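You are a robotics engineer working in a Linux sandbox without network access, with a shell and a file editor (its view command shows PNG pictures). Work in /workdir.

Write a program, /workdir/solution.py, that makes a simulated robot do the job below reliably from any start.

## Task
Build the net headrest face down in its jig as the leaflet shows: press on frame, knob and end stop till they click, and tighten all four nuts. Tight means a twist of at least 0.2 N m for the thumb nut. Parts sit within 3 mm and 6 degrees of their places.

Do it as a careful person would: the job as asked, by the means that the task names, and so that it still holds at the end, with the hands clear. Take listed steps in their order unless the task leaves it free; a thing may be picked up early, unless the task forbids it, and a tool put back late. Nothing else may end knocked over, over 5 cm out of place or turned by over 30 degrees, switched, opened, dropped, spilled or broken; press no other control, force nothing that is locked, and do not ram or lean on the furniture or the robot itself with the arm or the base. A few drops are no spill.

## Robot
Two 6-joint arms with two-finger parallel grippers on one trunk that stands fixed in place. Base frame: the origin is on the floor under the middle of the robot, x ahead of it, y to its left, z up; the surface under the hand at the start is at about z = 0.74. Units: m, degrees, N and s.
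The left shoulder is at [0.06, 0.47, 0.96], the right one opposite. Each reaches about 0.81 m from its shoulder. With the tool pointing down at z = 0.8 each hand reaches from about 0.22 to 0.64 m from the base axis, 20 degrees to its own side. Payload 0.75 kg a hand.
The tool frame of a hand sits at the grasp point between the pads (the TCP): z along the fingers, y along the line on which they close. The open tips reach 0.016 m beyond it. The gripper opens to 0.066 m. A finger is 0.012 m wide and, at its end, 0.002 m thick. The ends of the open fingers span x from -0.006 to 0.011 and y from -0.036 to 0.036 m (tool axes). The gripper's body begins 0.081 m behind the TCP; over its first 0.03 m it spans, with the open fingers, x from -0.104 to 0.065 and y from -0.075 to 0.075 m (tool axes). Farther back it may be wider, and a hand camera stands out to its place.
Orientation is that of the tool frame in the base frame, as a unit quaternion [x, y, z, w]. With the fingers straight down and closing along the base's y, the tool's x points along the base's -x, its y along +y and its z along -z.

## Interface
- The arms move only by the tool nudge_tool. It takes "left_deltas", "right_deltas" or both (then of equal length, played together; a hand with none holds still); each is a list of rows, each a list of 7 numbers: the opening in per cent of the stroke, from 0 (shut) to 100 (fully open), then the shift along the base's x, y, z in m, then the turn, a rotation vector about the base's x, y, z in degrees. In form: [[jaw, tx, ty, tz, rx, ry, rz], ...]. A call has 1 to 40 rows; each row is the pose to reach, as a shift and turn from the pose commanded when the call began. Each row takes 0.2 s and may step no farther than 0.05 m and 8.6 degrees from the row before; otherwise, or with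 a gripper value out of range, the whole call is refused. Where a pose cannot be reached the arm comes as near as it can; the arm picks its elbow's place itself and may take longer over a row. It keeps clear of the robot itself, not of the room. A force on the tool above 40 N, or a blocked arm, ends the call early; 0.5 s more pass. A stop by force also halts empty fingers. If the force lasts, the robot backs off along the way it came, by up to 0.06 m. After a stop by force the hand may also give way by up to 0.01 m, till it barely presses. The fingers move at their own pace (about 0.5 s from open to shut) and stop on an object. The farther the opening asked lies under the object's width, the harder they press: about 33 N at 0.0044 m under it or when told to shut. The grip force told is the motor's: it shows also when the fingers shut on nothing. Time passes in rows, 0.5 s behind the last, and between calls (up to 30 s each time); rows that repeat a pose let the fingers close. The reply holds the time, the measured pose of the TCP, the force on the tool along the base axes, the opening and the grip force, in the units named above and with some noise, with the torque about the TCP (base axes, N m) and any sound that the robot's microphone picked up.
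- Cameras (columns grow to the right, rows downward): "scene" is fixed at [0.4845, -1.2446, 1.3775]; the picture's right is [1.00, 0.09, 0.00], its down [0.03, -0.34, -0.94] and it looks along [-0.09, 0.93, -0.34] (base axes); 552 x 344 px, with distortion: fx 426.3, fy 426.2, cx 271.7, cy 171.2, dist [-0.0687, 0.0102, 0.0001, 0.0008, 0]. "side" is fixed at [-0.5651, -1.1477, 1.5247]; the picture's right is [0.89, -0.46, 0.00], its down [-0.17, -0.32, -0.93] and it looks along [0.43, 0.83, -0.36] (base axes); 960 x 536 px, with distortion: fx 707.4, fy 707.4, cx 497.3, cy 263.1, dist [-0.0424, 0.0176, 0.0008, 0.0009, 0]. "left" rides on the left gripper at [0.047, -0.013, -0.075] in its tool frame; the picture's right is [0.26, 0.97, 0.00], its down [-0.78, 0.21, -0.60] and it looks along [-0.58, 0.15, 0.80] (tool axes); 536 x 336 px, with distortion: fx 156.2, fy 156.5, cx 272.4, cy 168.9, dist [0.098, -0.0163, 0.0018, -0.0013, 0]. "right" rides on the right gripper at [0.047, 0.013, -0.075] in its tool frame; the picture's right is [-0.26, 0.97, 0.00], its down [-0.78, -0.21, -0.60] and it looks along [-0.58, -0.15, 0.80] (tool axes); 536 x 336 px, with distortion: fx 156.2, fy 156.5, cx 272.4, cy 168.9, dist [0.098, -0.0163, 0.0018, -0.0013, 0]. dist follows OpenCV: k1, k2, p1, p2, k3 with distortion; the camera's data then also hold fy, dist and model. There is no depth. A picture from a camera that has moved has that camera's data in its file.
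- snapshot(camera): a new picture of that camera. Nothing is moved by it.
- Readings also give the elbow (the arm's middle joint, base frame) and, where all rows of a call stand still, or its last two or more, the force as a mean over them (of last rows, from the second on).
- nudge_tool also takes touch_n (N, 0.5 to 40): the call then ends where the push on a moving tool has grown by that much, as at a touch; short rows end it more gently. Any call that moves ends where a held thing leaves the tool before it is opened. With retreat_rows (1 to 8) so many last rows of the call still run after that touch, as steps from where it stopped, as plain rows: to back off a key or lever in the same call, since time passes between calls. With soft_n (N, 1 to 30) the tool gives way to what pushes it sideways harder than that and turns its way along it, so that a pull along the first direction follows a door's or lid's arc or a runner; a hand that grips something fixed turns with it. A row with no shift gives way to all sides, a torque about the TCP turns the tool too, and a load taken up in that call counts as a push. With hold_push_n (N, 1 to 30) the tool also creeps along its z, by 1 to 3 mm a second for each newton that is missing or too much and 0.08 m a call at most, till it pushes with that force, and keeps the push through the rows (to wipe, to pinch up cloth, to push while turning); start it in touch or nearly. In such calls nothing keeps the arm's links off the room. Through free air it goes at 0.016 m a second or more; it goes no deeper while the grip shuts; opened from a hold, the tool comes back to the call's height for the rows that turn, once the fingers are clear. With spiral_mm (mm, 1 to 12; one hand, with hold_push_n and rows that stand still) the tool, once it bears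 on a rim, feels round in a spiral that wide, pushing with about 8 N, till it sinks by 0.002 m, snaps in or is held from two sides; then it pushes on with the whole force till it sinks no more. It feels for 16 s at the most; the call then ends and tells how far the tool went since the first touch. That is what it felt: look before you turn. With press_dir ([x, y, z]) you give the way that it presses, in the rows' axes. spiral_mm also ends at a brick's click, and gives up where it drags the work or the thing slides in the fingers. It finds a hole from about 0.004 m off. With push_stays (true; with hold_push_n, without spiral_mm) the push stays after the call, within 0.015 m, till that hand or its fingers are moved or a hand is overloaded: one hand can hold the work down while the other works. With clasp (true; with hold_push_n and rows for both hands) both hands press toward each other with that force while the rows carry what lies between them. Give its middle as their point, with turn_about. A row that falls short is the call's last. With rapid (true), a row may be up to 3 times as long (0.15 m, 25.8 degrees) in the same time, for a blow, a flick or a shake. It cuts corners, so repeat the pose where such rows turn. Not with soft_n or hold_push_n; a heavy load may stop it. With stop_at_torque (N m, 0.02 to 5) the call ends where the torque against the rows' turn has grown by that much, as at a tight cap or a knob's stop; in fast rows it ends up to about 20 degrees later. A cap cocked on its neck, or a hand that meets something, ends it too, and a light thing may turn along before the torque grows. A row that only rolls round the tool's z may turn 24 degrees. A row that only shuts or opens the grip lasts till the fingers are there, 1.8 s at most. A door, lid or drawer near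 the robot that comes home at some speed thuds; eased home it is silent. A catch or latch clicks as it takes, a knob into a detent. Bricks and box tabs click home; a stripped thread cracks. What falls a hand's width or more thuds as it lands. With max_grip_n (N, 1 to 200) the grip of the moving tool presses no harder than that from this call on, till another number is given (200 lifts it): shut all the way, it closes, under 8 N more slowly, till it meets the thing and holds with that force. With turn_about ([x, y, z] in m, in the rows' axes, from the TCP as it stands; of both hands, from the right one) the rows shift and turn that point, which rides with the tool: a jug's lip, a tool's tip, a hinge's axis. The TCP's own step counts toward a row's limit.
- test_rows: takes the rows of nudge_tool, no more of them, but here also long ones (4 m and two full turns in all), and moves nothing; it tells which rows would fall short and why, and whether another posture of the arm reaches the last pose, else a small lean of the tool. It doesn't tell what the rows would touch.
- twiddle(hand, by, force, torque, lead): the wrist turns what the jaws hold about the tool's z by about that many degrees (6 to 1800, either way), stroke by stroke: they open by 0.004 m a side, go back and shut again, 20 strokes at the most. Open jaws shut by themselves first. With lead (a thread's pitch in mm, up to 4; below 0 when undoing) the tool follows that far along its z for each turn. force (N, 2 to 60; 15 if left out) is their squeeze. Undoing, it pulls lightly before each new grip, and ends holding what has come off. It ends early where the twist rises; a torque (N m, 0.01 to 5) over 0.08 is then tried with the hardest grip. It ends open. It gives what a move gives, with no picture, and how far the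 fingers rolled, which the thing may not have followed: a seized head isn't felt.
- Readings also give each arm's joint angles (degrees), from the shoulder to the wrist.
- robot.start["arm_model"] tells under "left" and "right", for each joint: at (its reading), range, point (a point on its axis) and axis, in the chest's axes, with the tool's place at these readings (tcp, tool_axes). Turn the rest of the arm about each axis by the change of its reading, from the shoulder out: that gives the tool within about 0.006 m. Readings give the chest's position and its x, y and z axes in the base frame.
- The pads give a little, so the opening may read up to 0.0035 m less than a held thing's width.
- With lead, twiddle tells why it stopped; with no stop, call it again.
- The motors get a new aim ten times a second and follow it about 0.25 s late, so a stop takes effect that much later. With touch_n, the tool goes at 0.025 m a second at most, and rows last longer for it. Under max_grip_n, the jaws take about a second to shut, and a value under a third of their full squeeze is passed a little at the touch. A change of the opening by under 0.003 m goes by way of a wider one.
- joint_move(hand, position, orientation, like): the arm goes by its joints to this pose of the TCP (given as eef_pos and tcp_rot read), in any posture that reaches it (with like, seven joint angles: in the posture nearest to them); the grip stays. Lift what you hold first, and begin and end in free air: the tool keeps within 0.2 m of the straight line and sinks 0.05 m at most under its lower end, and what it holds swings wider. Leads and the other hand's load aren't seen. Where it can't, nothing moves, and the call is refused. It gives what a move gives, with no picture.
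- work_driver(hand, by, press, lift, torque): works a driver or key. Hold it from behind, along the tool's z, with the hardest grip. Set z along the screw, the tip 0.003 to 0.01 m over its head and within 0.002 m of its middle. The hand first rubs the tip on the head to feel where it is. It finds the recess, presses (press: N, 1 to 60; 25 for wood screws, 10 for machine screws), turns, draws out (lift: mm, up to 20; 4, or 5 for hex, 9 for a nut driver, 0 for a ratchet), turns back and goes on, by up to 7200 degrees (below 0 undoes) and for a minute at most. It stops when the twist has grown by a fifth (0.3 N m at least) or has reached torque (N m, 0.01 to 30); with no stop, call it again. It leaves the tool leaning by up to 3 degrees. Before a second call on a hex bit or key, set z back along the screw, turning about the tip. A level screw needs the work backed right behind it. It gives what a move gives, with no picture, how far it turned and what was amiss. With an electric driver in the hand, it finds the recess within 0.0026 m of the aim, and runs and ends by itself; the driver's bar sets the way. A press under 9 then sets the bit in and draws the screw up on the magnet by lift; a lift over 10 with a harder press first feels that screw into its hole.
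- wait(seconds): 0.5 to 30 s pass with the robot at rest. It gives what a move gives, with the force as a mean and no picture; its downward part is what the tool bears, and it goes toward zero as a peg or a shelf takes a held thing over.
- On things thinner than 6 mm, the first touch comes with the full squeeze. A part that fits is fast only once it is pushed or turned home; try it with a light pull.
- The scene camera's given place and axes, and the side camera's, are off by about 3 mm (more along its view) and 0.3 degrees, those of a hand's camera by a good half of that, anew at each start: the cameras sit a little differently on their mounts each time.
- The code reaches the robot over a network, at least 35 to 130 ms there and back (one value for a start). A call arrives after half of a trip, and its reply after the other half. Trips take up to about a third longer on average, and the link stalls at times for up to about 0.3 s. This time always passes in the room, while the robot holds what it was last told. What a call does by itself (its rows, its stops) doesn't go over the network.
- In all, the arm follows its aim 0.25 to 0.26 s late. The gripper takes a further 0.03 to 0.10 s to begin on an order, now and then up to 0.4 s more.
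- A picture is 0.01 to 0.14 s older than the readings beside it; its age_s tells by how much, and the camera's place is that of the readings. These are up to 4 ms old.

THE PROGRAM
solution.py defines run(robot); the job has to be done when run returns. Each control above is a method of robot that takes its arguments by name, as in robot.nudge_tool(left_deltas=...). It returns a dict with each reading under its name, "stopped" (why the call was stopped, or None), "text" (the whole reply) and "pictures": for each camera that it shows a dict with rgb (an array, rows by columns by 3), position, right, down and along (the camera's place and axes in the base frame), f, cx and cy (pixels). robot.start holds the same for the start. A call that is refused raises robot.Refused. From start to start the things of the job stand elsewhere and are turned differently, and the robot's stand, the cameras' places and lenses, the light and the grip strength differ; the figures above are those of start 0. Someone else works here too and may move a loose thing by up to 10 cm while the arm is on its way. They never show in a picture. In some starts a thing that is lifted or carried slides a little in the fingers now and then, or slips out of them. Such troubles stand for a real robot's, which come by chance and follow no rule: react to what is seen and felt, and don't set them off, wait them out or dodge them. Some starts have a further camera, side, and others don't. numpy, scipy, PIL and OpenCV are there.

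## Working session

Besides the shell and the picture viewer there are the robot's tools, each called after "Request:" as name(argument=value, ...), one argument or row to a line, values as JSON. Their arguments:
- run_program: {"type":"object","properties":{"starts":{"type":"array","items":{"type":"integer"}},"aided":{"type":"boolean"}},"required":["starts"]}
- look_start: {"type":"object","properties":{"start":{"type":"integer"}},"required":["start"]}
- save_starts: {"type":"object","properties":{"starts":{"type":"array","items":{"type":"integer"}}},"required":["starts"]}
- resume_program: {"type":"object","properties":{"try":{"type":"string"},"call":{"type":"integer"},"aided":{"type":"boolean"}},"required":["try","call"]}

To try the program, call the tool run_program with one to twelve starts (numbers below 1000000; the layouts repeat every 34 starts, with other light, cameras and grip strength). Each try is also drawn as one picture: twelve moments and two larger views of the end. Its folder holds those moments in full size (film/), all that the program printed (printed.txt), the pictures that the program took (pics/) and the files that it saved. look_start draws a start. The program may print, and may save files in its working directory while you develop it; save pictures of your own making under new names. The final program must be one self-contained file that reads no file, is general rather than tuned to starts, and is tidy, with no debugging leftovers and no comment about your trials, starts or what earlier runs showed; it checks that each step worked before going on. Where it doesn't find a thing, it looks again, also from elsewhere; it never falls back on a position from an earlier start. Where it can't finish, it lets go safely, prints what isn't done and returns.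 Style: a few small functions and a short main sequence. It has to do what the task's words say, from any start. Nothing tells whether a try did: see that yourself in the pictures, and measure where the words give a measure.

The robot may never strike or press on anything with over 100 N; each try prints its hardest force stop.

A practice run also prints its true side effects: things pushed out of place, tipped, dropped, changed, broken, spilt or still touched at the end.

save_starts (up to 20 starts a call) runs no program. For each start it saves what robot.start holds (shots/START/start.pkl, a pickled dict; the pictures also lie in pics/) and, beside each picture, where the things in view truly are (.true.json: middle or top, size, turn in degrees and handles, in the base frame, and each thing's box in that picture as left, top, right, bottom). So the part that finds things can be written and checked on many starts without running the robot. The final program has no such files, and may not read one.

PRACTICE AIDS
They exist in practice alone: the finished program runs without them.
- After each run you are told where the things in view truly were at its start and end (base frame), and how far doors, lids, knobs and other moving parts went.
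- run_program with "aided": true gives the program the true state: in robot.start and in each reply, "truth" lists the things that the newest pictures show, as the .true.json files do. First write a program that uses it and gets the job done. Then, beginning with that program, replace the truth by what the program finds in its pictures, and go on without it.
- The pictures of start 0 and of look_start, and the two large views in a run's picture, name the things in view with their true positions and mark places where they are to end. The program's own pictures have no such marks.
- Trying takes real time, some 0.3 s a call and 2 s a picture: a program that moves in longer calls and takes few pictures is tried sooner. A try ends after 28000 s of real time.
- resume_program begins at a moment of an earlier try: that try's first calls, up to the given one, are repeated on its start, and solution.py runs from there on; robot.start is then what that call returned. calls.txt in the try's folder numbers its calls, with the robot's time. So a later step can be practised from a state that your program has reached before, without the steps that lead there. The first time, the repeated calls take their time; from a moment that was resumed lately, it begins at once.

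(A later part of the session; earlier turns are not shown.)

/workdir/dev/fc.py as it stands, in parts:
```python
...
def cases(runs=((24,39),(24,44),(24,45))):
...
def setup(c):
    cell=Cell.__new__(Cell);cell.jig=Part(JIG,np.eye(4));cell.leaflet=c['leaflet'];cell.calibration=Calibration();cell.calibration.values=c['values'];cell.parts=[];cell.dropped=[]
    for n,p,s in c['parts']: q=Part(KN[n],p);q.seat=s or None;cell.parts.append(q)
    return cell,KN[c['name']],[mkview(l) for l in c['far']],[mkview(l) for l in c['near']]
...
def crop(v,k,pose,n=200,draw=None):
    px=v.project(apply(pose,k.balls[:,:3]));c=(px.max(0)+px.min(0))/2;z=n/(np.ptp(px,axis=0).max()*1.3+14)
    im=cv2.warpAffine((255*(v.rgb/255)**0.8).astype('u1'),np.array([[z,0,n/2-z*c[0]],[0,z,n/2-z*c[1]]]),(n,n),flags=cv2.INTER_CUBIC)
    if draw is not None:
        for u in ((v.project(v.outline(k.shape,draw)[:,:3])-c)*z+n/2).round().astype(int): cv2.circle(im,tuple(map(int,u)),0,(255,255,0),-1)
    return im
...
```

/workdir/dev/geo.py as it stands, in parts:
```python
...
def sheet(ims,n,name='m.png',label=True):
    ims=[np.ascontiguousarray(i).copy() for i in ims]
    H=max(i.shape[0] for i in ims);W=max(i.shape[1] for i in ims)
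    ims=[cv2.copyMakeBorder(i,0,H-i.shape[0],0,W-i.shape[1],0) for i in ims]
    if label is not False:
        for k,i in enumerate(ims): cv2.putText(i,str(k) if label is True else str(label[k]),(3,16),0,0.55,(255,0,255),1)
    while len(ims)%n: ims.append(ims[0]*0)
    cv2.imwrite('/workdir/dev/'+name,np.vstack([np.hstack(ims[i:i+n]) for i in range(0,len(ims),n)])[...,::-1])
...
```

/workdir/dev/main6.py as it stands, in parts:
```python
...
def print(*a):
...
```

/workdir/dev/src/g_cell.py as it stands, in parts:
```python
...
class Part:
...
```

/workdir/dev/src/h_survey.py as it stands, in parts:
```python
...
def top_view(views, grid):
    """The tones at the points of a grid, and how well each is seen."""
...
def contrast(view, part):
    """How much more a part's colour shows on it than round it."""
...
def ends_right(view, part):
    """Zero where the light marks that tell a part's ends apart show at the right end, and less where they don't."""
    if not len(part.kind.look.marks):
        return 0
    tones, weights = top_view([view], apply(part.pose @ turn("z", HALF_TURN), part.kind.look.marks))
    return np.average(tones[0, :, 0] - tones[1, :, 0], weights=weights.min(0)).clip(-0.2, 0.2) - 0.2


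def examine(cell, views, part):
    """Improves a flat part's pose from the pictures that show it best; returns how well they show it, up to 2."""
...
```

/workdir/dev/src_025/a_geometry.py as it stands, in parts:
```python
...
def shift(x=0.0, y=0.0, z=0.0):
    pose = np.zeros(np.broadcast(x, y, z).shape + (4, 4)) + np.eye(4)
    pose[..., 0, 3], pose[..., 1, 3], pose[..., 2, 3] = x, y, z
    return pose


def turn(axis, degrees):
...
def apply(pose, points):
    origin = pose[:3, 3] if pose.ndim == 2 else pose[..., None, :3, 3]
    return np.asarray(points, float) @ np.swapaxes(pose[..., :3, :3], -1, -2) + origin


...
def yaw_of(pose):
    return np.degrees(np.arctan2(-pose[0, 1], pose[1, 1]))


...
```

```bash
cd /workdir/dev; cat > a.py <<'E'
from fc import *
cs=cases([(26,62)]);c=cs[-1];cell,k,far,near=setup(c)
P=shift(-249.4,287.6)@turn('z',-128+90+180)
A=[crop(v,k,P,260) for v in far+near];print([v.table_colour for v in near])
p=Part(k,P);print(examine(cell,near,p),p.pose[:3,3],yaw_of(p.pose),[contrast(v,p) for v in far+near],[ends_right(v,p) for v in far+near])
A+=[crop(v,k,P,260,p.pose) for v in far+near]
for v in far+near: print(top_view([v],apply(p.pose,[[[0,-10,13],[8,0,13],[25,0,0],[-25,0,0]]]))[0].round(2).tolist()[0][:1],v.pose[:3,3])
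sheet(A,6)
E
python a.py
```

```text
[array([133., 138., 146.], dtype=float32), array([ 95., 117., 143.], dtype=float32), array([140., 146., 154.], dtype=float32)]
0.9431187680128487 [-249.01  286.75    0.  ] 142.62758416882306 [np.float64(0.9425556585643244), np.float64(-0.6932338001851381), np.float64(0.9405400185067307), np.float64(0.9414999777974985), np.float64(-0.9419902849605319), np.float64(0.8890562475507463)] [np.float64(0.0), np.float64(0.0), np.float64(0.0), np.float64(0.0), np.float64(0.0), np.float64(0.0)]
[[0.39, 0.29, 0.01]] [-284.92  146.36  256.31]
[[0.38, 0.48, 0.08]] [-394.9   298.04  254.87]
[[0.28, 0.28, 0.01]] [-286.37  441.28  247.82]
[[0.38, 0.25, 0.02]] [-266.86  235.37  179.94]
[[0.45, 0.56, 0.05]] [-310.71  302.12  178.  ]
[[0.17, 0.26, 0.03]] [-269.81  370.43  138.85]
```

View /workdir/dev/m.png

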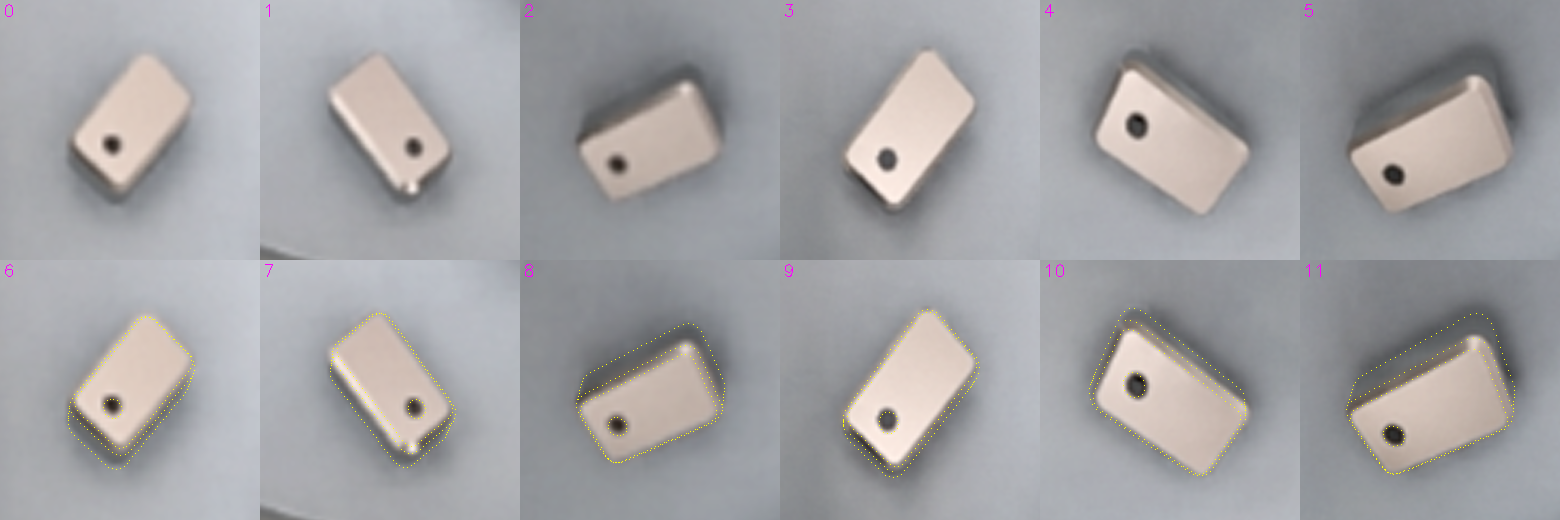

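```bash
cd /workdir/dev; wc -l src/*.py; cat src/a_geometry.py src/b_parts.py
```

```text
  232 src/a_geometry.py
  213 src/b_parts.py
  152 src/c_vision.py
  123 src/d_kinematics.py
  152 src/e_arm.py
  325 src/f_plan.py
   86 src/g_cell.py
  413 src/h_survey.py
  225 src/i_build.py
   32 src/j_main.py
 1953 total
"""Builds the net headrest in its jig with two arms and their hand cameras.

Lengths are in millimetres and angles in degrees; poses are 4 x 4 matrices in the jig's frame: origin on the table
under the middle of the net panel's place, x away from the robot, z up.
"""
import collections
import contextlib
import functools
import itertools

import cv2
import numpy as np
from scipy.spatial import ConvexHull
from scipy.spatial.transform import Rotation

cv2.setNumThreads(1)

TABLE = 740.0


# ---------------------------------------------------------------- poses

def shift(x=0.0, y=0.0, z=0.0):
    pose = np.zeros(np.broadcast(x, y, z).shape + (4, 4)) + np.eye(4)
    pose[..., 0, 3], pose[..., 1, 3], pose[..., 2, 3] = x, y, z
    return pose


def turn(axis, degrees):
    i, j = {"x": (1, 2), "y": (2, 0), "z": (0, 1)}[axis]
    pose = np.zeros(np.shape(degrees) + (4, 4)) + np.eye(4)
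    pose[..., i, i] = pose[..., j, j] = np.cos(np.radians(degrees))
    pose[..., j, i] = np.sin(np.radians(degrees))
    pose[..., i, j] = -pose[..., j, i]
    return pose


def from_twist(twist):
    pose = shift(*twist[:3])
    pose[:3, :3] = cv2.Rodrigues(np.radians(np.asarray(twist[3:], float)))[0]
    return pose


def to_twist(pose):
    return np.r_[pose[:3, 3], Rotation.from_matrix(pose[:3, :3]).as_rotvec(degrees=True)]


def inv(pose):
    return np.linalg.inv(pose)


def apply(pose, points):
    origin = pose[:3, 3] if pose.ndim == 2 else pose[..., None, :3, 3]
    return np.asarray(points, float) @ np.swapaxes(pose[..., :3, :3], -1, -2) + origin


def unit(vectors):
    return vectors / (np.linalg.norm(vectors, axis=-1, keepdims=True) + 1e-9)


def yaw_of(pose):
    return np.degrees(np.arctan2(-pose[0, 1], pose[1, 1]))


def tilt_of(pose):
    return np.degrees(np.arccos(np.clip(pose[..., 2, 2], -1, 1)))


def level_grid(x, y, z=0.0):
    return np.stack(np.broadcast_arrays(x[:, None], y, z), -1).astype(float)


# ---------------------------------------------------------------- shapes

def outline(x, y, dx, dy, radius):
    """Corners of a rounded rectangle, anticlockwise."""
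    steps = int(np.ceil(2 * np.sqrt(radius))) + 1
    corners = []
    for k, (sx, sy) in enumerate(((1, 1), (-1, 1), (-1, -1), (1, -1))):
        angles = np.radians(90 * k + np.linspace(0, 90, steps))
        corners.append(np.c_[x + sx * (dx / 2 - radius) + radius * np.cos(angles),
                             y + sy * (dy / 2 - radius) + radius * np.sin(angles)])
    corners = np.vstack(corners)
    return corners[np.linalg.norm(corners - np.roll(corners, 1, 0), axis=1) > 0.1]


def outline_distance(points, x, y, dx, dy, radius):
    u = np.abs(points[..., 0] - x) - (dx / 2 - radius)
    v = np.abs(points[..., 1] - y) - (dy / 2 - radius)
    return np.hypot(np.maximum(u, 0), np.maximum(v, 0)) + np.minimum(np.maximum(u, v), 0) - radius


def edge_samples(start, end, first, second, paint):
    """Rows of point, direction, the two faces' normals, length and paint along edges."""
    length = np.linalg.norm(end - start, axis=1)
    count = np.ceil(length / 1.713).astype(int)
    share = np.concatenate([(np.arange(n) + 0.5) / n for n in count])[:, None]
    k = np.repeat(np.arange(len(count)), count)
    return np.c_[start[k] + (end - start)[k] * share, unit(end - start)[k], first[k], second[k],
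                 length[k] / count[k], np.full(len(k), paint)]


def swept_edges(corners, profile, paint):
    sides = unit(np.roll(corners, -1, 0) - corners) @ [[0, -1], [1, 0]]
    mitre = sides + np.roll(sides, 1, 0)
    mitre /= (mitre * sides).sum(1, keepdims=True)
    rings = [np.c_[corners - inset * mitre, np.full(len(corners), z)] for z, inset in profile]
    up = np.tile([0.0, 0.0, 1.0], (len(corners), 1))
    walls = [unit(np.c_[sides * (z1 - z0), up[:, 2] * (i1 - i0)])
             for (z0, i0), (z1, i1) in zip(profile, profile[1:])]
    faces = [np.c_[0.03 * sides, -up[:, 2]]] + walls + [up]
    edges = [(ring, np.roll(ring, -1, 0), faces[k], faces[k + 1]) for k, ring in enumerate(rings)]
    edges += [(rings[k], rings[k + 1], np.roll(wall, 1, 0), wall) for k, wall in enumerate(walls)]
    return edge_samples(*(np.vstack(column) for column in zip(*edges)), paint)


class Solid:
    """A rounded rectangle (x, y, dx, dy, radius), less its holes, swept through (z, inset) levels."""

    def __init__(self, paint, rect, levels, holes=(), frame=None):
        self.paint, self.rect, self.holes = paint, rect, holes
        self.profile = np.array([level if np.ndim(level) else (level, 0) for level in levels], float)
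        self.frame = np.eye(4) if frame is None else frame
        self.back = inv(self.frame)
        x, y, dx, dy, _ = rect
        self.low = np.array([x - dx / 2, y - dy / 2, self.profile[0, 0]])
        self.high = np.array([x + dx / 2, y + dy / 2, self.profile[-1, 0]])

    def edges(self):
        bore = [(self.low[2], 0), (self.high[2], 0)]
        rows = [swept_edges(outline(*self.rect), self.profile, self.paint)]
        rows += [swept_edges(outline(*hole)[::-1], bore, self.paint) for hole in self.holes]
        rows = np.vstack(rows)
        return moved_edges(self.frame, rows[self.own_distance(rows[:, :3]) < 0.3])

    def own_distance(self, points):
        z = points[..., 2]
        side = outline_distance(points, *self.rect) + np.interp(z, *self.profile.T)
        for hole in self.holes:
            side = np.maximum(side, -outline_distance(points, *hole))
        return np.maximum(side, np.maximum(self.low[2] - z, z - self.high[2]))

    def distance(self, points):
        return self.own_distance(apply(self.back, points))

    def hides(self, points, eye):
        points = apply(self.back, points)
        rays = apply(self.back, eye) - points + 1e-9
        a, b = (self.low - points) / rays, (self.high - points) / rays
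        enter, leave = np.minimum(a, b).max(1).clip(0), np.maximum(a, b).min(1).clip(None, 1)
        hidden = enter < leave
        if hidden.any():
            along = enter[hidden, None] + (leave - enter)[hidden, None] * np.linspace(0.05, 0.95, 9)
            inside = self.own_distance(points[hidden, None] + rays[hidden, None] * along[..., None])
            hidden[hidden] = inside.min(1) < -0.2
        return hidden


class Hull(Solid):
    """The convex hull of some corners."""

    def __init__(self, paint, corners):
        self.paint, self.corners, self.back = paint, np.array(corners, float), np.eye(4)
        self.hull = ConvexHull(self.corners)
        self.low, self.high = self.corners.min(0), self.corners.max(0)

    def edges(self):
        normals = self.hull.equations[:, :3]
        pairs = [(*np.delete(self.hull.simplices[a], k), a, b)
                 for (a, k), b in np.ndenumerate(self.hull.neighbors)
                 if a < b and normals[a] @ normals[b] < 0.995]
        start, end, a, b = np.array(pairs).T
        return edge_samples(self.corners[start], self.corners[end], normals[a], normals[b], self.paint)

    def own_distance(self, points):
        return (points @ self.hull.equations[:, :3].T + self.hull.equations[:, 3]).max(-1)


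def moved_edges(pose, rows):
    rows = rows.copy()
    rows[:, :12] = (rows[:, :12].reshape(-1, 3) @ pose[:3, :3].T).reshape(-1, 12)
    rows[:, :3] += pose[:3, 3]
    return rows


class Shape:
    """A union of solids, with the edges that can show in a picture."""

    def __init__(self, *solids):
        self.solids = solids
        self.pieces = [self.open_edges(solid) for solid in solids]
        self.edges = np.vstack(self.pieces)
        self.low, self.high = self.edges[:, :3].min(0), self.edges[:, :3].max(0)

    def open_edges(self, solid):
        rows = solid.edges()
        for other in self.solids:
            if other is not solid:
                point, a, b = rows[:, :3], rows[:, 6:9], rows[:, 9:12]
                beside, across, beyond = (other.distance(point + i * a + j * b) < 0
                                          for i, j in ((0.4, -0.3), (-0.3, 0.4), (0.3, 0.3)))
                buried = (other.distance(point) < -0.3) | (beside & across) | ((beside | across) & ~beyond)
                rows = rows[~buried]
        return rows

    def distance(self, points):
        return np.min([solid.distance(points) for solid in self.solids], axis=0)

    def skin(self):
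        """Points spread evenly over the surface, and their normals."""
        points = np.random.default_rng(0).uniform(self.low - 1, self.high + 1, (30000, 3))
        points = points[np.abs(self.distance(points) - 0.4) < 0.3]
        normals = unit(np.transpose([self.distance(points + 0.01 * axis) - self.distance(points) for axis in np.eye(3)]))
        return points - normals * self.distance(points)[:, None], normals

    def rims(self):
        """A few samples of the sharper edges."""
        edges = self.edges[self.edges[:, 13] != UNSEEN]
        weights = edges[:, 12] * np.arccos((edges[:, 6:9] * edges[:, 9:12]).sum(1).clip(0, 1))
        return edges[np.searchsorted(np.cumsum(weights), np.linspace(0.005, 0.995, 100) * weights.sum())]

    def hides(self, points, eye):
        rays = eye - points + 1e-9
        a, b = (self.low - points) / rays, (self.high - points) / rays
        near = np.minimum(a, b).max(1).clip(0) < np.maximum(a, b).min(1)
        if near.any():
            near[near] = np.any([solid.hides(points[near], eye) for solid in self.solids], axis=0)
        return near


# ---------------------------------------------------------------- the kit

# How a solid's side and top differ from what lies behind them in a picture.
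WOOD, DARK, LIGHT, BLUE, RED, SHADED, WHITE, GREY, YELLOW, ANY, UNSEEN = range(11)
WARMER, YELLOWER, BLUER, REDDER = (1, 0, -1), (0.8, 0.4, -0.9), (-1, 0, 1), (1, -0.5, -0.5)
LIGHTER, DARKER, EITHER = (0.33,) * 3, (-0.33,) * 3, (0, 0, 0)
TINTS = np.array([(WARMER, WARMER), (DARKER, DARKER), (LIGHTER, LIGHTER), (BLUER, BLUER), (REDDER, REDDER),
                  (DARKER, LIGHTER), (EITHER, LIGHTER), (DARKER, EITHER), (YELLOWER, YELLOWER),
                  (EITHER, EITHER), (EITHER, EITHER)])

BOTH = (-1, 1)
ACROSS = turn("x", 90)
HALF_TURN, ROUND = (0, 180), tuple(range(0, 360, 20))


def disc(x, y, diameter):
    return x, y, diameter, diameter, diameter / 2


def mark(paint, rect, z):
    """A flat patch on top of a part or, at a height of zero, on its underside."""
    return Solid(paint, rect, (z - 0.05,), frame=turn("y", 0 if z else 180))


def stud(x, y, foot, top):
    return Solid(ANY, disc(x, y, 5.6), (foot, top - 1.5, (top, 1)))


Look = collections.namedtuple("Look", "height tones marks", defaults=[()])
Look.__doc__ = """The height of what shows of a part from above, the ranges of its lightness, warmth and redness
against the table's, and points that are lighter than they would be with the part turned round."""
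BLACK, STEEL = ((-9, -0.3), (0.02, 0.45), (-0.2, 0.3)), ((-0.5, 0.4), (0.07, 0.45), (-0.2, 0.3))
PALE = (-0.4, 9), (0.1, 0.45), (-0.2, 0.3)
COBALT, SPONGE = ((-0.8, 9), (-9, -0.12), (-9, 9)), ((-0.7, 9), (0.5, 1.05), (-9, -0.2))
ORANGE, SCARLET = ((-9, 9), (0.8, 9), (-0.3, 0.4)), ((-9, 9), (0.6, 9), (0.45, 9))


class Kind:
    """A kind of part, as it stands in the headrest, with its origin in the middle of its underside.

    grips are (x, y, height of the fingertips, top of the gripped faces, direction of closing, width, cost);
    twins are the turns that leave the part looking the same; rest is how it lies on the table, and rests are
    all the ways that it can: right way up, on a side and upside down. The hands keep out of what is beneath it,
    tell holds faint edges by which its two faces can be told apart, and lean is the hand's tilt that shows it best.
    """

    def __init__(self, name, look, solids, grips, twins=(0,), count=1, rest=np.eye(4), beneath=(), tell=(), lean=-8):
        self.name, self.shape, self.grips = name, Shape(*solids), np.array(grips, float)
        self.look, self.twins, self.count, self.room = look, twins, count, Shape(*solids, *beneath)
        self.tell, self.lean = Shape(*tell) if tell else None, lean
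        self.middle, points = (self.shape.low + self.shape.high) / 2, self.shape.edges[:, :3]
        points = points[np.unique(np.rint(points / 14), axis=0, return_index=True)[1]]
        self.balls, self.size = np.c_[points, np.full(len(points), 3.0)], self.shape.high - self.shape.low
        self.rest, sides = self.laid(rest), [self.laid(turn(axis, 90 * j)) for axis in "xy" for j in BOTH]
        sides = [side for side in sides[::min(len(twins), 4)] if abs(side[2, :3] @ self.size) < 60]
        self.rests = [self.rest], sides, [self.laid(turn("x", 180))]

    def laid(self, turned):
        """The pose of the part, so turned, on the table with its middle over the origin."""
        lowest = apply(turned, self.shape.edges[:, :3])[:, 2].min()
        return shift(*-apply(turned, self.middle)[:2], -lowest) @ turned

    def lookalikes(self):
        """The quarter and half turns round its middle after which the part fills much the same room, twins aside."""
        turns = {}
        for angles in itertools.product(range(0, 360, 90), repeat=3):
            turned = np.rint(turn("x", angles[0]) @ turn("y", angles[1]) @ turn("z", angles[2]))
            heading = turned[:3, 0] if len(self.twins) == 1 else np.abs(turned[:3, 0]) * (self.twins != ROUND)
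            if np.allclose(np.abs(turned[:3, :3]) @ self.size, self.size, rtol=0.2):
                turns.setdefault((*turned[:3, 2], *heading), shift(*self.middle) @ turned @ shift(*-self.middle))
        return list(turns.values())


JIG = Kind("jig", None,
           [Solid(WOOD, (0, 0, 155.2, 295.3, 8), (0, 9.6)),
            Solid(WOOD, (-124.75, 0, 129.5, 129.3, 8), (0, 9.6)),
            Solid(GREY, (-149.8, 0, 39.6, 103.7, 3), (9.6, 55.8)),
            *[Solid(WHITE, (65.9 * i, 70 * j, 9.1, 29.1, 3), (9.6, 16.6, (18.3, 1.3))) for i in BOTH for j in BOTH],
            *[Solid(WHITE, (0, 135.9 * j, 29.1, 9.1, 3), (9.6, 16.6, (18.3, 1.3))) for j in BOTH],
            *[Solid(ANY, disc(-149.8, 38 * j, 7.7), (55.8, 61.7, (64.5, 1.5))) for j in BOTH]], [])

PANEL = Kind("net panel",
             Look(14, ((-9, -0.35), (-9, 0.45), (-9, 9)), [(x, 83.5 * j, 13) for x in (-36, -28, -20, -12) for j in BOTH]),
             [Solid(DARK, (0, 0, 120, 260, 35.5), (0, 16), [(0, 0, 89.4, 229.3, 22.5)]),
              Solid(UNSEEN, (0, 0, 100, 240, 26), (-0.5, 3)),
              *[Solid(SHADED, disc(0, 122.2 * j, 6.5), (16, 21.3, (23.3, 1))) for j in BOTH],
              *[Solid(LIGHT, (-27.1, 83.5 * j, 35.6, 3.5, 0), (11, 13)) for j in BOTH],
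              *[Solid(LIGHT, (-11.05, 75.4 * j, 3.5, 16.2, 0), (11, 13)) for j in BOTH]],
             [(52.4 * i, y, 5, 16, 90, 15.3, (y / 24) ** 2) for i in BOTH for y in range(-60, 61, 20)]
             + [(x, 122.3 * j, 10.5, 16, 0, 15.3, 12) for j in BOTH for x in (-12, 12)])
CUSHION = Kind("cushion", Look(18, SPONGE), [Solid(YELLOW, (0, 0, 28, 160, 4.2), (0, 18.1, (22, 3.9)))],
               [(0, y, 8, 18.5, 90, 28, abs(y) / 30) for y in (-50, -25, 0, 25, 50)], HALF_TURN)
FRAME = Kind("frame", Look(12, BLACK),
             [Solid(DARK, (0, 0, 123.2, 263.5, 38), (0, 14.3), [(18, 0, 52.3, 225, 18.4)]),
              *[Solid(SHADED, (x, y, dx + 5, dy + 5, 0), (14.3, 22.4), [(x, y, dx, dy, 0)])
                for x, y, dx, dy in ((-42.1, 40.2, 25.2, 17.2), (-42.1, -40.2, 25.2, 17.2), (-21.3, 0, 15.2, 25.2))],
              *[Solid(SHADED, disc(-42.1, 64.3 * j, 17.4), (14.3, 31.7)) for j in BOTH],
              *[stud(-42.1, 64.3 * j, 31.7, 58) for j in BOTH]],
             [(-34.9, y, 3, 14.3, 90, 53.5, (y / 20) ** 2) for y in range(-60, 61, 15)]
             + [(-21.3, 0, 15.8, 22.4, 0, 30.2, 9)])
TILT_PAWL = Kind("tilt pawl", Look(10, ORANGE), [Solid(RED, (0, 0, 14, 24, 1.8), (0, 13.4))],
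                 [(0, 0, 5, 13, 0, 24, 0), (0, 0, 5, 13, 90, 14, 0.3)], HALF_TURN,
                 tell=[mark(ANY, (2 * i, 0, 2, 18, 0), 13.4) for i in BOTH])
LINER = Kind("liner", Look(12, PALE),
             [Solid(WHITE, (0, 7.9, 24, 15.8, 0), (-8.1, 8.1), [disc(0, 16, 12.8)], ACROSS),
              *[mark(LIGHT, (9.2 * i, 0, 5.4, 16, 0.5), 15.8) for i in BOTH]],
             [(0, 0, 5.5, 15.6, 90, 24, 0), (0, 0, 4.5, 11, 0, 16, 1.5)], HALF_TURN, 2)
SADDLE = Kind("saddle", Look(22, BLACK),
              [Solid(DARK, (0, 0, 43.8, 108, 6), (0, 8)),
               *[Solid(DARK, (0, y * j, 43.8, 24, radius), (8, top)) for j in BOTH
                 for y, radius, top in ((42, 6, 36), (34.6, 0, 36), (20.3, 0, 20))],
               *[stud(0, 40 * j, 36, 61) for j in BOTH]],
              [(0, y * j, z, top, 90, 44, cost) for j in BOTH for y, z, top, cost in ((15, 8, 20, 0), (31, 21, 36, 0.7))]
              + [(0, 38.3 * j, 24, 36, 0, 31.4, 4) for j in BOTH],
              HALF_TURN)
LIFT_PAWL = Kind("lift pawl", Look(9, COBALT),
                 [Solid(BLUE, (0, 0, 60, 15.9, 0), (0, 11.3)),
                  *[Solid(BLUE, (30.55 * i, 0, 13.9, 25.8, 2.8), (0, 11.3)) for i in BOTH]],
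                 [(0, 0, 5, 11.3, 0, 16, 1)] + [(31 * i, 0, 2.5, 11.3, 0, 26, 0) for i in BOTH], HALF_TURN,
                 tell=[mark(DARK, (23.9 * i, 0, 1.2, 14, 0), 0) for i in BOTH])
POST = Kind("post", Look(25, STEEL),
            [Solid(ANY, (-93.5, 0, 197.4, 44, 3), (30, 44.5, (46, 1.5))),
             Solid(ANY, disc(0, 12, 11.6), (-50, 50), frame=ACROSS),
             Solid(ANY, disc(0, 12, 24), (-22, 22), frame=ACROSS),
             Hull(ANY, [(x, 22 * j, z) for j in BOTH for x, z in ((5.2, 44.5), (11.7, 14.5), (-10, 13), (-34, 30), (-34, 44.5))]),
             *[Solid(SHADED, disc(x, 0, 8), (46, 52, (54, 1))) for x in (-50, -178)],
             *[mark(LIGHT, (x, 0, 1.8, 32, 0), 46) for x in (-65, -115, -165)]],
            [(x, 0, 32.5, 44.5, 0, 44, abs(x + 72) / 12) for x in (-72, -62, -50)],
            rest=turn("y", -8.9), beneath=[Solid(UNSEEN, (-95.5, 0, 195, 44, 5), (-46, 30))])
CLAMP = Kind("clamp", Look(11, PALE, [(x, y, 13) for x in BOTH for y in (-13, -11)]),
             [Solid(ANY, (0, 0, 26, 45, 5), (0, 11, (13, 1.4))), *[mark(ANY, (0, 0, 23, 42, 3.5), 13)] * 2,
              *[mark(DARK, disc(0, 11.8, 6.5), z) for z in (0, 13)] * 4],
             [(0, 7, 2.5, 11.5, 90, 26, 0), (0, 0, 2.5, 11.5, 0, 45, 1)]
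             + [(0, 15 * j, 3.5, 11.5, 90, 26, 3) for j in BOTH], count=2, tell=[mark(ANY, (0, -9, 12, 18, 0), 0)])
COVER = Kind("cover", Look(9, BLACK),
             [Solid(DARK, (0, 0, 44.2, 108, 6), (0, 9.2, (11.9, 2.7))),
              *[mark(DARK, disc(0, 40 * j, 7), 11.9) for j in BOTH]],
             [(0, y, 2.5, 9.5, 90, 44, abs(y) / 25) for y in (-25, 0, 25)], HALF_TURN)
NUT = Kind("thumb nut", Look(11, COBALT),
           [Solid(BLUE, disc(0, 0, 25.1), ((0, 2), 3, 12.5, (14, 1.5))), *[mark(WOOD, disc(0, 0, 9.8), z) for z in (0, 14)]],
           [(0, 0, 3.5, 12.5, 0, 26, 0)], ROUND, 4, tell=[mark(LIGHT, disc(0, 0, 17), 0)])
END_STOP = Kind("end stop", Look(11, SCARLET), [Solid(RED, disc(0, 0, 22), (0, 12.3, (13.8, 1.5)))],
                [(0, 0, 3.5, 12.3, 0, 22, 0)], ROUND, tell=[mark(DARK, disc(0, 0, 8.2), 0)], lean=8)
KNOB = Kind("knob", Look(25, PALE),
            [Solid(ANY, disc(0, 0, 19.5), (0, 20)), Solid(ANY, disc(0, 0, 27.5), (20, 25.8, (28, 2.2)))],
            [(0, 0, 17, 25.8, 0, 28, 0)], ROUND, lean=20)
KINDS = (PANEL, FRAME, POST, SADDLE, COVER, CUSHION, LIFT_PAWL, TILT_PAWL, END_STOP, NUT, CLAMP, KNOB, LINER)


class Seat:
    """Where a part goes on its base, how far above that it first meets its guides and where it is let go.

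    snaps are the pushes, in newtons, to try on a part that has to click.
    """

    def __init__(self, kind, base, pose, entry, sunk=0.0, snaps=()):
        self.kind, self.base, self.pose, self.entry, self.sunk, self.snaps = kind, base, pose, entry, sunk, snaps

    def place(self):
        """The part's pose in the finished headrest."""
        return self.pose if self.base is JIG else seat_of(self.base).place() @ self.pose


def seat_of(kind):
    return next(seat for seat in SEATS if seat.kind is kind)


SEATS = [Seat(PANEL, JIG, shift(0, 0, 10), 9),
         Seat(CUSHION, PANEL, shift(-28.7, 0, 2.3), 13.7, 6),
         Seat(FRAME, PANEL, shift(0, 0, 16), 9, snaps=(4, 9, 15)),
         Seat(TILT_PAWL, FRAME, shift(-21.3, 0, 17.3), 5.2, 1.8),
         *[Seat(LINER, FRAME, shift(-42.1, 40.1 * j, 17.3), 5.2, 1.8) for j in BOTH],
         Seat(SADDLE, JIG, shift(-149.8, 0, 56.3), 7.5),
         Seat(LIFT_PAWL, SADDLE, shift(0, 0, 8), 12),
         Seat(POST, FRAME, shift(-42.1, 0, 20.2), 16),
         *[Seat(CLAMP, FRAME, shift(-42.1, 52.3 * j, 33) @ turn("z", 90 - 90 * j), 25) for j in BOTH],
         Seat(COVER, SADDLE, shift(0, 0, 36.7), 24.3),
         *[Seat(NUT, FRAME, shift(-42.1, 64.3 * j, 46), 12, 5) for j in BOTH],
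         *[Seat(NUT, SADDLE, shift(0, 40 * j, 49), 12, 5) for j in BOTH],
         Seat(KNOB, POST, shift(-50, 0, 46), 8, snaps=(2, 4, 7)),
         Seat(END_STOP, POST, shift(-178, 0, 46), 8, snaps=(2, 4, 6))]

# The part of the table that the post will overhang.
OVERHANG = Shape(Solid(UNSEEN, (-195, 0, 130, 130, 30), (0, 30)))

# Room to keep out of: round the leaflet (from the middle of its lower edge) and round the robot's own stand (base frame).
LEAFLET = Shape(Hull(UNSEEN, [(x, 225 * j, z) for j in BOTH for x, z in ((-6, 0), (88, 270), (250, 0), (250, 270))]))
STAND = Shape(Solid(UNSEEN, (0, 0, 350, 1500, 0), (700, 840)),
              *[Solid(UNSEEN, disc(60, 470 * j, 170), (840, 980)) for j in BOTH])

# One finger and its knuckle in the tool's frame, with y counted from the fingertip's inner face.
FINGER = np.array([(8.9, 0, 16), (0, 0, 16), (9, 1.2, 16), (0, 1.2, 16),
                   (21, 4, -40), (20.7, 24.5, -40), (-19, 4.5, -45), (-19, 25, -45)])
KNUCKLE = np.array([(x, y, z) for y in (5, 33) for x, z in
                    ((22, -39), (28.5, -48), (29.5, -54), (20, -66), (-19, -45), (-19, -85), (10, -85))])
PAD, TIPS = (1.5, 0, 12.0), np.array([(-5.5, 0, 16), (9.5, 0, 16)])


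def gripper_balls(opening):
    """Balls (x, y, z, radius) that fill the fingers and the hand."""
    balls = [(x, y, -96, 15) for x in (-8, 10) for y in range(-60, 61, 20)]
    balls += [(54, 12, -84, 13), (54, -12, -84, 13), (35, 0, -94, 13), (-80, 0, -120, 22), (-50, 0, -120, 25),
              (0, 0, -125, 32), (0, 0, -160, 30), (0, 0, -200, 35)]
    balls += [(x, y, z, 8) for x, z in ((-98, -103), (-104, -115)) for y in (-15, 0, 15)]
    for back in (0.8, 4, 8, 13, 19, 26, 35, 45, 56, 70, 86):
        inner, outer = min(0.08 * back, 5), min(1.5 + 0.45 * back, 33)
        radius = (outer - inner) / 2
        low, high = np.clip(-0.5 - 0.31 * back, -19, -5.5) + radius, min(9 + 0.24 * back, 29) - radius
        balls += [(x, j * (opening / 2 + inner + radius), 16 - back, radius)
                  for x in np.linspace(low, high, 3) for j in BOTH]
    return np.array(balls, float)
```

```bash
cd /workdir/dev; cat src/c_vision.py src/d_kinematics.py
```

```text
# ---------------------------------------------------------------- pictures

def values_at(image, pixels):
    pixels = np.rint(pixels).astype(int)
    return image[pixels[..., 1].clip(0, image.shape[0] - 1), pixels[..., 0].clip(0, image.shape[1] - 1)]


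class View:
    """A hand camera's picture, the camera's pose and the pixels that the fingers leave free."""

    def __init__(self, picture, pose):
        self.rgb = np.asarray(picture["rgb"], np.float32)
        self.focal = np.array([picture["f"], picture.get("fy", picture["f"])])
        self.centre = np.array([picture["cx"], picture["cy"]])
        self.lens = np.array(picture.get("dist", np.zeros(5)), float)
        self.pose = pose
        self.free = np.zeros(self.rgb.shape[:2], np.uint8)
        self.free[4:-3, 3:-3] = 1

    def project(self, points):
        seen = apply(inv(self.pose), points)
        depth = np.maximum(seen[..., 2], 1e-3)
        x, y = seen[..., 0] / depth, seen[..., 1] / depth
        r2 = np.minimum(x * x + y * y, 5.0)
        k1, k2, p1, p2 = self.lens[:4]
        gain = 1 + k1 * r2 + k2 * r2 * r2 + 2 * (p1 * y + p2 * x).clip(-0.02, 0.02)
        return np.stack([x * gain + p2 * r2, y * gain + p1 * r2], -1).clip(-9, 9) * self.focal + self.centre

    def colours(self, pixels):
        return cv2.remap(self.rgb, pixels.astype(np.float32), None, cv2.INTER_LINEAR,
                         borderMode=cv2.BORDER_REPLICATE)

    def table_colour(self):
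        colours = self.rgb[self.free > 0]
        red, green, blue = colours.T
        bluish = (blue - red > 0.04 * (blue + red + 20)) & (blue > green) & (red > 0.3 * np.percentile(red, 95))
        return np.median(colours[bluish] if bluish.any() else colours, axis=0)

    def shows(self, pixels):
        return values_at(self.free, pixels) > 0

    def sees(self, points, bodies):
        """Which of the points are in the picture and not behind one of the bodies."""
        seen = self.shows(self.project(points))
        for shape, pose in bodies:
            seen[seen] = ~shape.hides(apply(inv(pose), points[seen]), apply(inv(pose), self.pose[:3, 3]))
        return seen

    def region(self, points, margin=5):
        """The pixels within the convex hull of some points."""
        polygon = cv2.convexHull(np.rint(self.project(points)).astype(np.int32))
        return cv2.polylines(cv2.fillConvexPoly(np.zeros_like(self.free), polygon, 1), [polygon], True, 1, margin) > 0

    def silhouette(self, shape, pose, margin):
        """The pixels that a body covers, its holes included."""
        return np.any([self.region(apply(pose, piece[:, :3]), margin) for piece in shape.pieces if len(piece)], axis=0)

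    def outline(self, shape, pose, others=()):
        """The samples of a body's edges that should show in this picture."""
        eye, edges = self.pose[:3, 3], shape.edges.copy()
        rays = unit(apply(inv(pose), eye) - edges[:, :3])
        first, second = (rays * edges[:, 6:9]).sum(1), (rays * edges[:, 9:12]).sum(1)
        lighter = (edges[:, 6:9] - edges[:, 9:12]) @ pose[2, :3]
        crease = (first > 0.15) & (second > 0.15) & (np.abs(lighter) > 0.55)
        edges[crease & (lighter > 0), 6:9] *= -1
        edges[crease & (lighter < 0), 9:12] *= -1
        edges[crease, 13] = LIGHT
        edges[first < 0, 6:12] = np.roll(edges[first < 0, 6:12], 3, axis=1)
        rows = moved_edges(pose, edges[((first * second < 0) | crease) & (shape.edges[:, 13] != UNSEEN)])
        return rows[self.sees(rows[:, :3], [(shape, pose), *others])]


class Edges:
    """What a picture shows across each sample of an expected outline."""

    def __init__(self, view, rows, reach):
        self.view, self.points, self.reach = view, rows[:, :3], reach
        self.pixels = view.project(self.points)
        along = view.project(self.points + 0.1 * rows[:, 3:6]) - self.pixels
        outward = view.project(self.points + 0.1 * (rows[:, 6:9] + rows[:, 9:12])) - self.pixels
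        self.weight = np.minimum(np.linalg.norm(along, axis=1) * 10 * rows[:, 12] / 3, 1)
        along = unit(along)
        self.normal = along @ [[0, -1], [1, 0]]
        self.normal *= np.sign((self.normal * outward).sum(1, keepdims=True))
        steps = np.arange(-reach - 2, reach + 3)
        line = self.pixels[:, None] + steps[:, None] * self.normal[:, None]
        colour = sum(view.colours(line + k * along[:, None]) for k in (-1, 0, 1)) / 3
        change = colour[:, 2:] - colour[:, :-2]
        slope = np.linalg.norm(change, axis=2)
        before, here, after = slope[:, :-2], slope[:, 1:-1], slope[:, 2:]
        peak = (here > before) & (here >= after) & view.shows(line[:, 2:-2])
        self.offset = steps[2:-2] + peak * 0.5 * (after - before) / (np.abs(2 * here - before - after) + 1e-6)
        relative = (change / (colour[:, 2:] + colour[:, :-2] + 30))[:, 1:-1]
        tint = TINTS[rows[:, 13].astype(int), (rows[:, 8] > 0.5).astype(int)]
        contrast = np.where(tint.any(1, keepdims=True), -(relative * tint[:, None]).sum(2),
                            np.abs(relative).max(2)).clip(0)
        self.strength = peak * contrast ** 2 / (cv2.dilate(peak * contrast, np.ones((1, 7))) ** 2 + 0.03 ** 2)
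        self.inside = colour[:, reach]

    def jacobian(self, pivot):
        local = apply(inv(pivot), self.points)
        moved = np.stack([apply(pivot @ from_twist(0.02 * step), local) for step in np.eye(6)])
        return ((self.view.project(moved) - self.pixels) * self.normal).sum(2).T / 0.02

    def match(self, expected, blur):
        """For each sample, how well an edge lies near the expected offset, and where."""
        votes = self.strength * np.exp(-0.5 * ((self.offset - expected[:, None]) / blur) ** 2)
        total = votes.sum(1)
        return total, (votes * self.offset).sum(1) / (total + 1e-9)

    def rate(self, jacobian, twists):
        """How much of the outline would lie on edges after each twist."""
        response = cv2.GaussianBlur(self.strength, (11, 1), 1 + self.reach / 12) * (2.5 + self.reach / 5)
        response = np.pad(np.minimum(response, 1), ((0, 0), (1, 1)))
        some = slice(None, None, 1 + len(response) // 300)
        index = (jacobian[some] @ twists.T + self.reach + 1.5).clip(0, 2 * self.reach + 2).astype(int)
        return self.weight[some] @ np.take_along_axis(response[some], index, 1) / self.weight[some].sum()


GUESSES = np.random.default_rng(0).normal(size=(1500, 6)) * np.linspace(0, 1.1, 1500)[:, None] ** 0.5


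def fit(views, body, pivot, doubt, others=(), reach=8):
    """Moves a body, by about doubt round pivot, till its outlines lie on the pictures' edges.

    Returns the move, the share of the outlines that was found, and the information gained at pivot.
    """
    doubt = np.diag(np.square(doubt)) if np.ndim(doubt) == 1 else doubt
    prior, twist, move = inv(doubt), np.zeros(6), np.eye(4)
    for stage, blurs in enumerate(((1 + reach / 6,) * 3 + (1.5, 1.5), (1.5, 1.2, 1, 0.8), (0.8, 0.7, 0.7))):
        outlines = [(view, view.outline(body[0], move @ body[1], others)) for view in views]
        seen = [Edges(view, rows, (reach, min(reach, 5), 3)[stage]) for view, rows in outlines if len(rows) > 5]
        if not seen:
            return np.eye(4), 0.0, np.zeros((6, 6))
        jacobians, step = [edges.jacobian(move @ pivot) for edges in seen], np.zeros(6)
        if not stage:
            twists = GUESSES @ np.linalg.cholesky(doubt).T
            rates = np.mean([edges.rate(jacobian, twists) for edges, jacobian in zip(seen, jacobians)], axis=0)
            step = twists[np.argmax(rates - 0.004 * (GUESSES ** 2).sum(1))]
        jacobian, lengths = np.vstack(jacobians), np.hstack([edges.weight for edges in seen])
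        for blur in blurs:
            found, offset = np.hstack([edges.match(each @ step, blur) for edges, each in zip(seen, jacobians)])
            weight = lengths * found / (found + 0.2) / blur ** 2
            weight /= 1 + weight.sum() / 300
            information = jacobian.T @ (jacobian * weight[:, None])
            step = np.linalg.solve(information + prior, jacobian.T @ (weight * offset) - prior @ twist)
        twist = to_twist(from_twist(twist) @ from_twist(step))
        move = pivot @ from_twist(twist) @ inv(pivot)
    return move, np.average(np.minimum(found, 1), weights=lengths + 1e-9), information


# ---------------------------------------------------------------- kinematics

SHOULDERS = {"left": shift(60, 470, 960), "right": shift(60, -470, 960)}
SENSES = {"left": np.array([-1, 1, 1, -1, 1, -1]), "right": np.ones(6)}
MOUNTS = {"left": from_twist([47.14, -12.52, -75, -31.18, -24.0, 72.39]),
          "right": from_twist([47.14, 12.52, -75, -25.7, -33.41, 100.83])}
ELBOW, FOREARM, TOOL = (59.55, 0, 300.0), 300.0, 199.8
AXES = (2, 1, 1, 2, 1, 2)
LOWEST, HIGHEST = np.array([-120, -60, 25, -140, 12, -172]), np.array([120, 68, 160, 140, 122, 172])


def links(hand, joints):
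    """The poses of the six links; the last is the tool's."""
    steps = (SHOULDERS[hand], np.eye(4), shift(*ELBOW), shift(z=FOREARM), np.eye(4), shift(z=TOOL))
    pose, poses = np.eye(4), []
    for step, axis, angle in zip(steps, AXES, joints):
        pose = pose @ step @ turn("xyz"[axis], angle)
        poses.append(pose)
    return np.array(poses)


def joints_for(hand, tools):
    """Joint angles for tool poses in the base frame; beyond its reach the arm is stretched toward them."""
    x, y, z = np.moveaxis(tools[..., :3, 3] - TOOL * tools[..., :3, 2] - SHOULDERS[hand][:3, 3], -1, 0)
    upper, crank = np.linalg.norm(ELBOW), np.arctan2(ELBOW[0], ELBOW[2])
    bend = np.arccos(np.clip((x * x + y * y + z * z - upper ** 2 - FOREARM ** 2) / (2 * upper * FOREARM), -1, 1))
    lean = np.arctan2(np.hypot(x, y), z) - np.arctan2(FOREARM * np.sin(bend), upper + FOREARM * np.cos(bend))
    arm = np.degrees([np.arctan2(y, x), lean - crank, bend + crank])
    rest = turn("y", -arm[1] - arm[2]) @ turn("z", -arm[0]) @ tools
    wrist = np.degrees([np.arctan2(rest[..., 1, 2], rest[..., 0, 2]), np.arccos(rest[..., 2, 2].clip(-1, 1)),
                        np.arctan2(rest[..., 2, 1], -rest[..., 2, 0])])
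    return np.stack([*arm, *wrist], -1)


def joint_room(joints):
    """How far the joints are from the nearest end of their useful ranges."""
    return np.minimum(joints - LOWEST, HIGHEST - joints).min(-1)


def turn_slopes(poses, axes, frame):
    """How frame moves, in its own axes, for a degree round an axis of each pose."""
    seen = inv(frame) @ poses
    axes = seen[range(len(axes)), :3, axes]
    return np.c_[np.radians(np.cross(seen[:, :3, 3], axes)), axes].T


def weight_torques(poses):
    """Roughly the torque, in N m, that the arm's weight puts on each joint."""
    torques = np.zeros(6)
    for mass, link, centre in ((0.8, 1, (20, 0, 200)), (0.75, 2, (0, 0, 190)), (1.0, 5, (5, 0, -110))):
        lever = apply(poses[link], centre) - poses[:, :3, 3]
        axes = poses[range(6), :3, AXES]
        torques[:link + 1] += (0.0098 * mass * (lever[:, 0] * axes[:, 1] - lever[:, 1] * axes[:, 0]))[:link + 1]
    return torques


class Calibration:
    """The jig's place and each arm's joint offsets, sag and camera seat, from sightings of the jig."""

    ARM_GUESS = np.r_[np.zeros(6), 0, 0.03, 0.1, 0.2, 0, 0, np.zeros(6)]
    ARM_SPREAD = np.r_[1, 1, 0.7, 3, 2, 3, 0.01, 0.08, 0.1, 0.3, 0.3, 0.01, 1.2, 1.2, 1.2, 0.2, 0.2, 0.2]
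    PLAY = np.array([0.3, 0.3, 0.3, 0.06, 0.06, 0.06])
    SLOTS = {"left": slice(3, 21), "right": slice(21, 39)}

    def __init__(self):
        self.guess = np.r_[550, 0, 0, self.ARM_GUESS, self.ARM_GUESS]
        self.spread = np.r_[30, 30, 0.1, self.ARM_SPREAD, self.ARM_SPREAD]
        self.values, self.covariance = self.guess.copy(), np.diag(self.spread ** 2)
        self.sightings = []

    def jig(self):
        return shift(*self.values[:2], TABLE) @ turn("z", self.values[2])

    def move_jig(self, by):
        self.guess[:2] += by
        self.values[:2] += by

    def deviation(self, hand, joints):
        values = self.values[self.SLOTS[hand]]
        return values[:6] + values[6:12] * weight_torques(links(hand, joints))

    def tool(self, hand, joints):
        return inv(self.jig()) @ links(hand, joints + self.deviation(hand, joints))[-1]

    def joints(self, hand, tool):
        joints = joints_for(hand, self.jig() @ tool)
        return joints - self.deviation(hand, joints - self.deviation(hand, joints))

    def room(self, hand, tools):
        return joint_room(joints_for(hand, self.jig() @ tools) - self.values[self.SLOTS[hand]][:6])

    def mount(self, hand):
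        return MOUNTS[hand] @ from_twist(self.values[self.SLOTS[hand]][12:])

    def camera(self, hand, joints):
        """The camera's pose, and how it moves against the jig with each of the values."""
        poses = links(hand, joints + self.deviation(hand, joints))
        camera = poses[-1] @ self.mount(hand)
        turns = turn_slopes(np.vstack([poses, [self.jig()]]), AXES + (2,), camera)
        slopes = np.zeros((6, len(self.values)))
        slopes[:3, :2], slopes[:, 2] = -camera[:2, :3].T, -turns[:, 6]
        slopes[:, self.SLOTS[hand]] = np.c_[turns[:, :6], turns[:, :6] * weight_torques(poses), np.eye(6)]
        return inv(self.jig()) @ camera, slopes

    def doubt(self, hand, joints):
        """Covariance of the camera's pose against the jig."""
        slopes = self.camera(hand, joints)[1]
        return slopes @ self.covariance @ slopes.T + np.diag(self.PLAY ** 2)

    def learn(self, hand, joints, camera, information):
        weight = inv(inv(information + 1e-6 * np.eye(6)) + np.diag(self.PLAY ** 2))
        self.sightings.append((hand, joints, camera, weight))
        for _ in range(3 if len(self.sightings) < 12 else 1):
            matrix, vector = np.diag(self.spread ** -2), (self.guess - self.values) / self.spread ** 2
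            for hand, joints, seen, weight in self.sightings:
                camera, slopes = self.camera(hand, joints)
                error = to_twist(inv(camera) @ seen)
                pull = slopes.T @ weight / (1 + error @ weight @ error / 20)
                matrix, vector = matrix + pull @ slopes, vector + pull @ error
            self.covariance = inv(matrix)
            self.values = self.values + self.covariance @ vector
```

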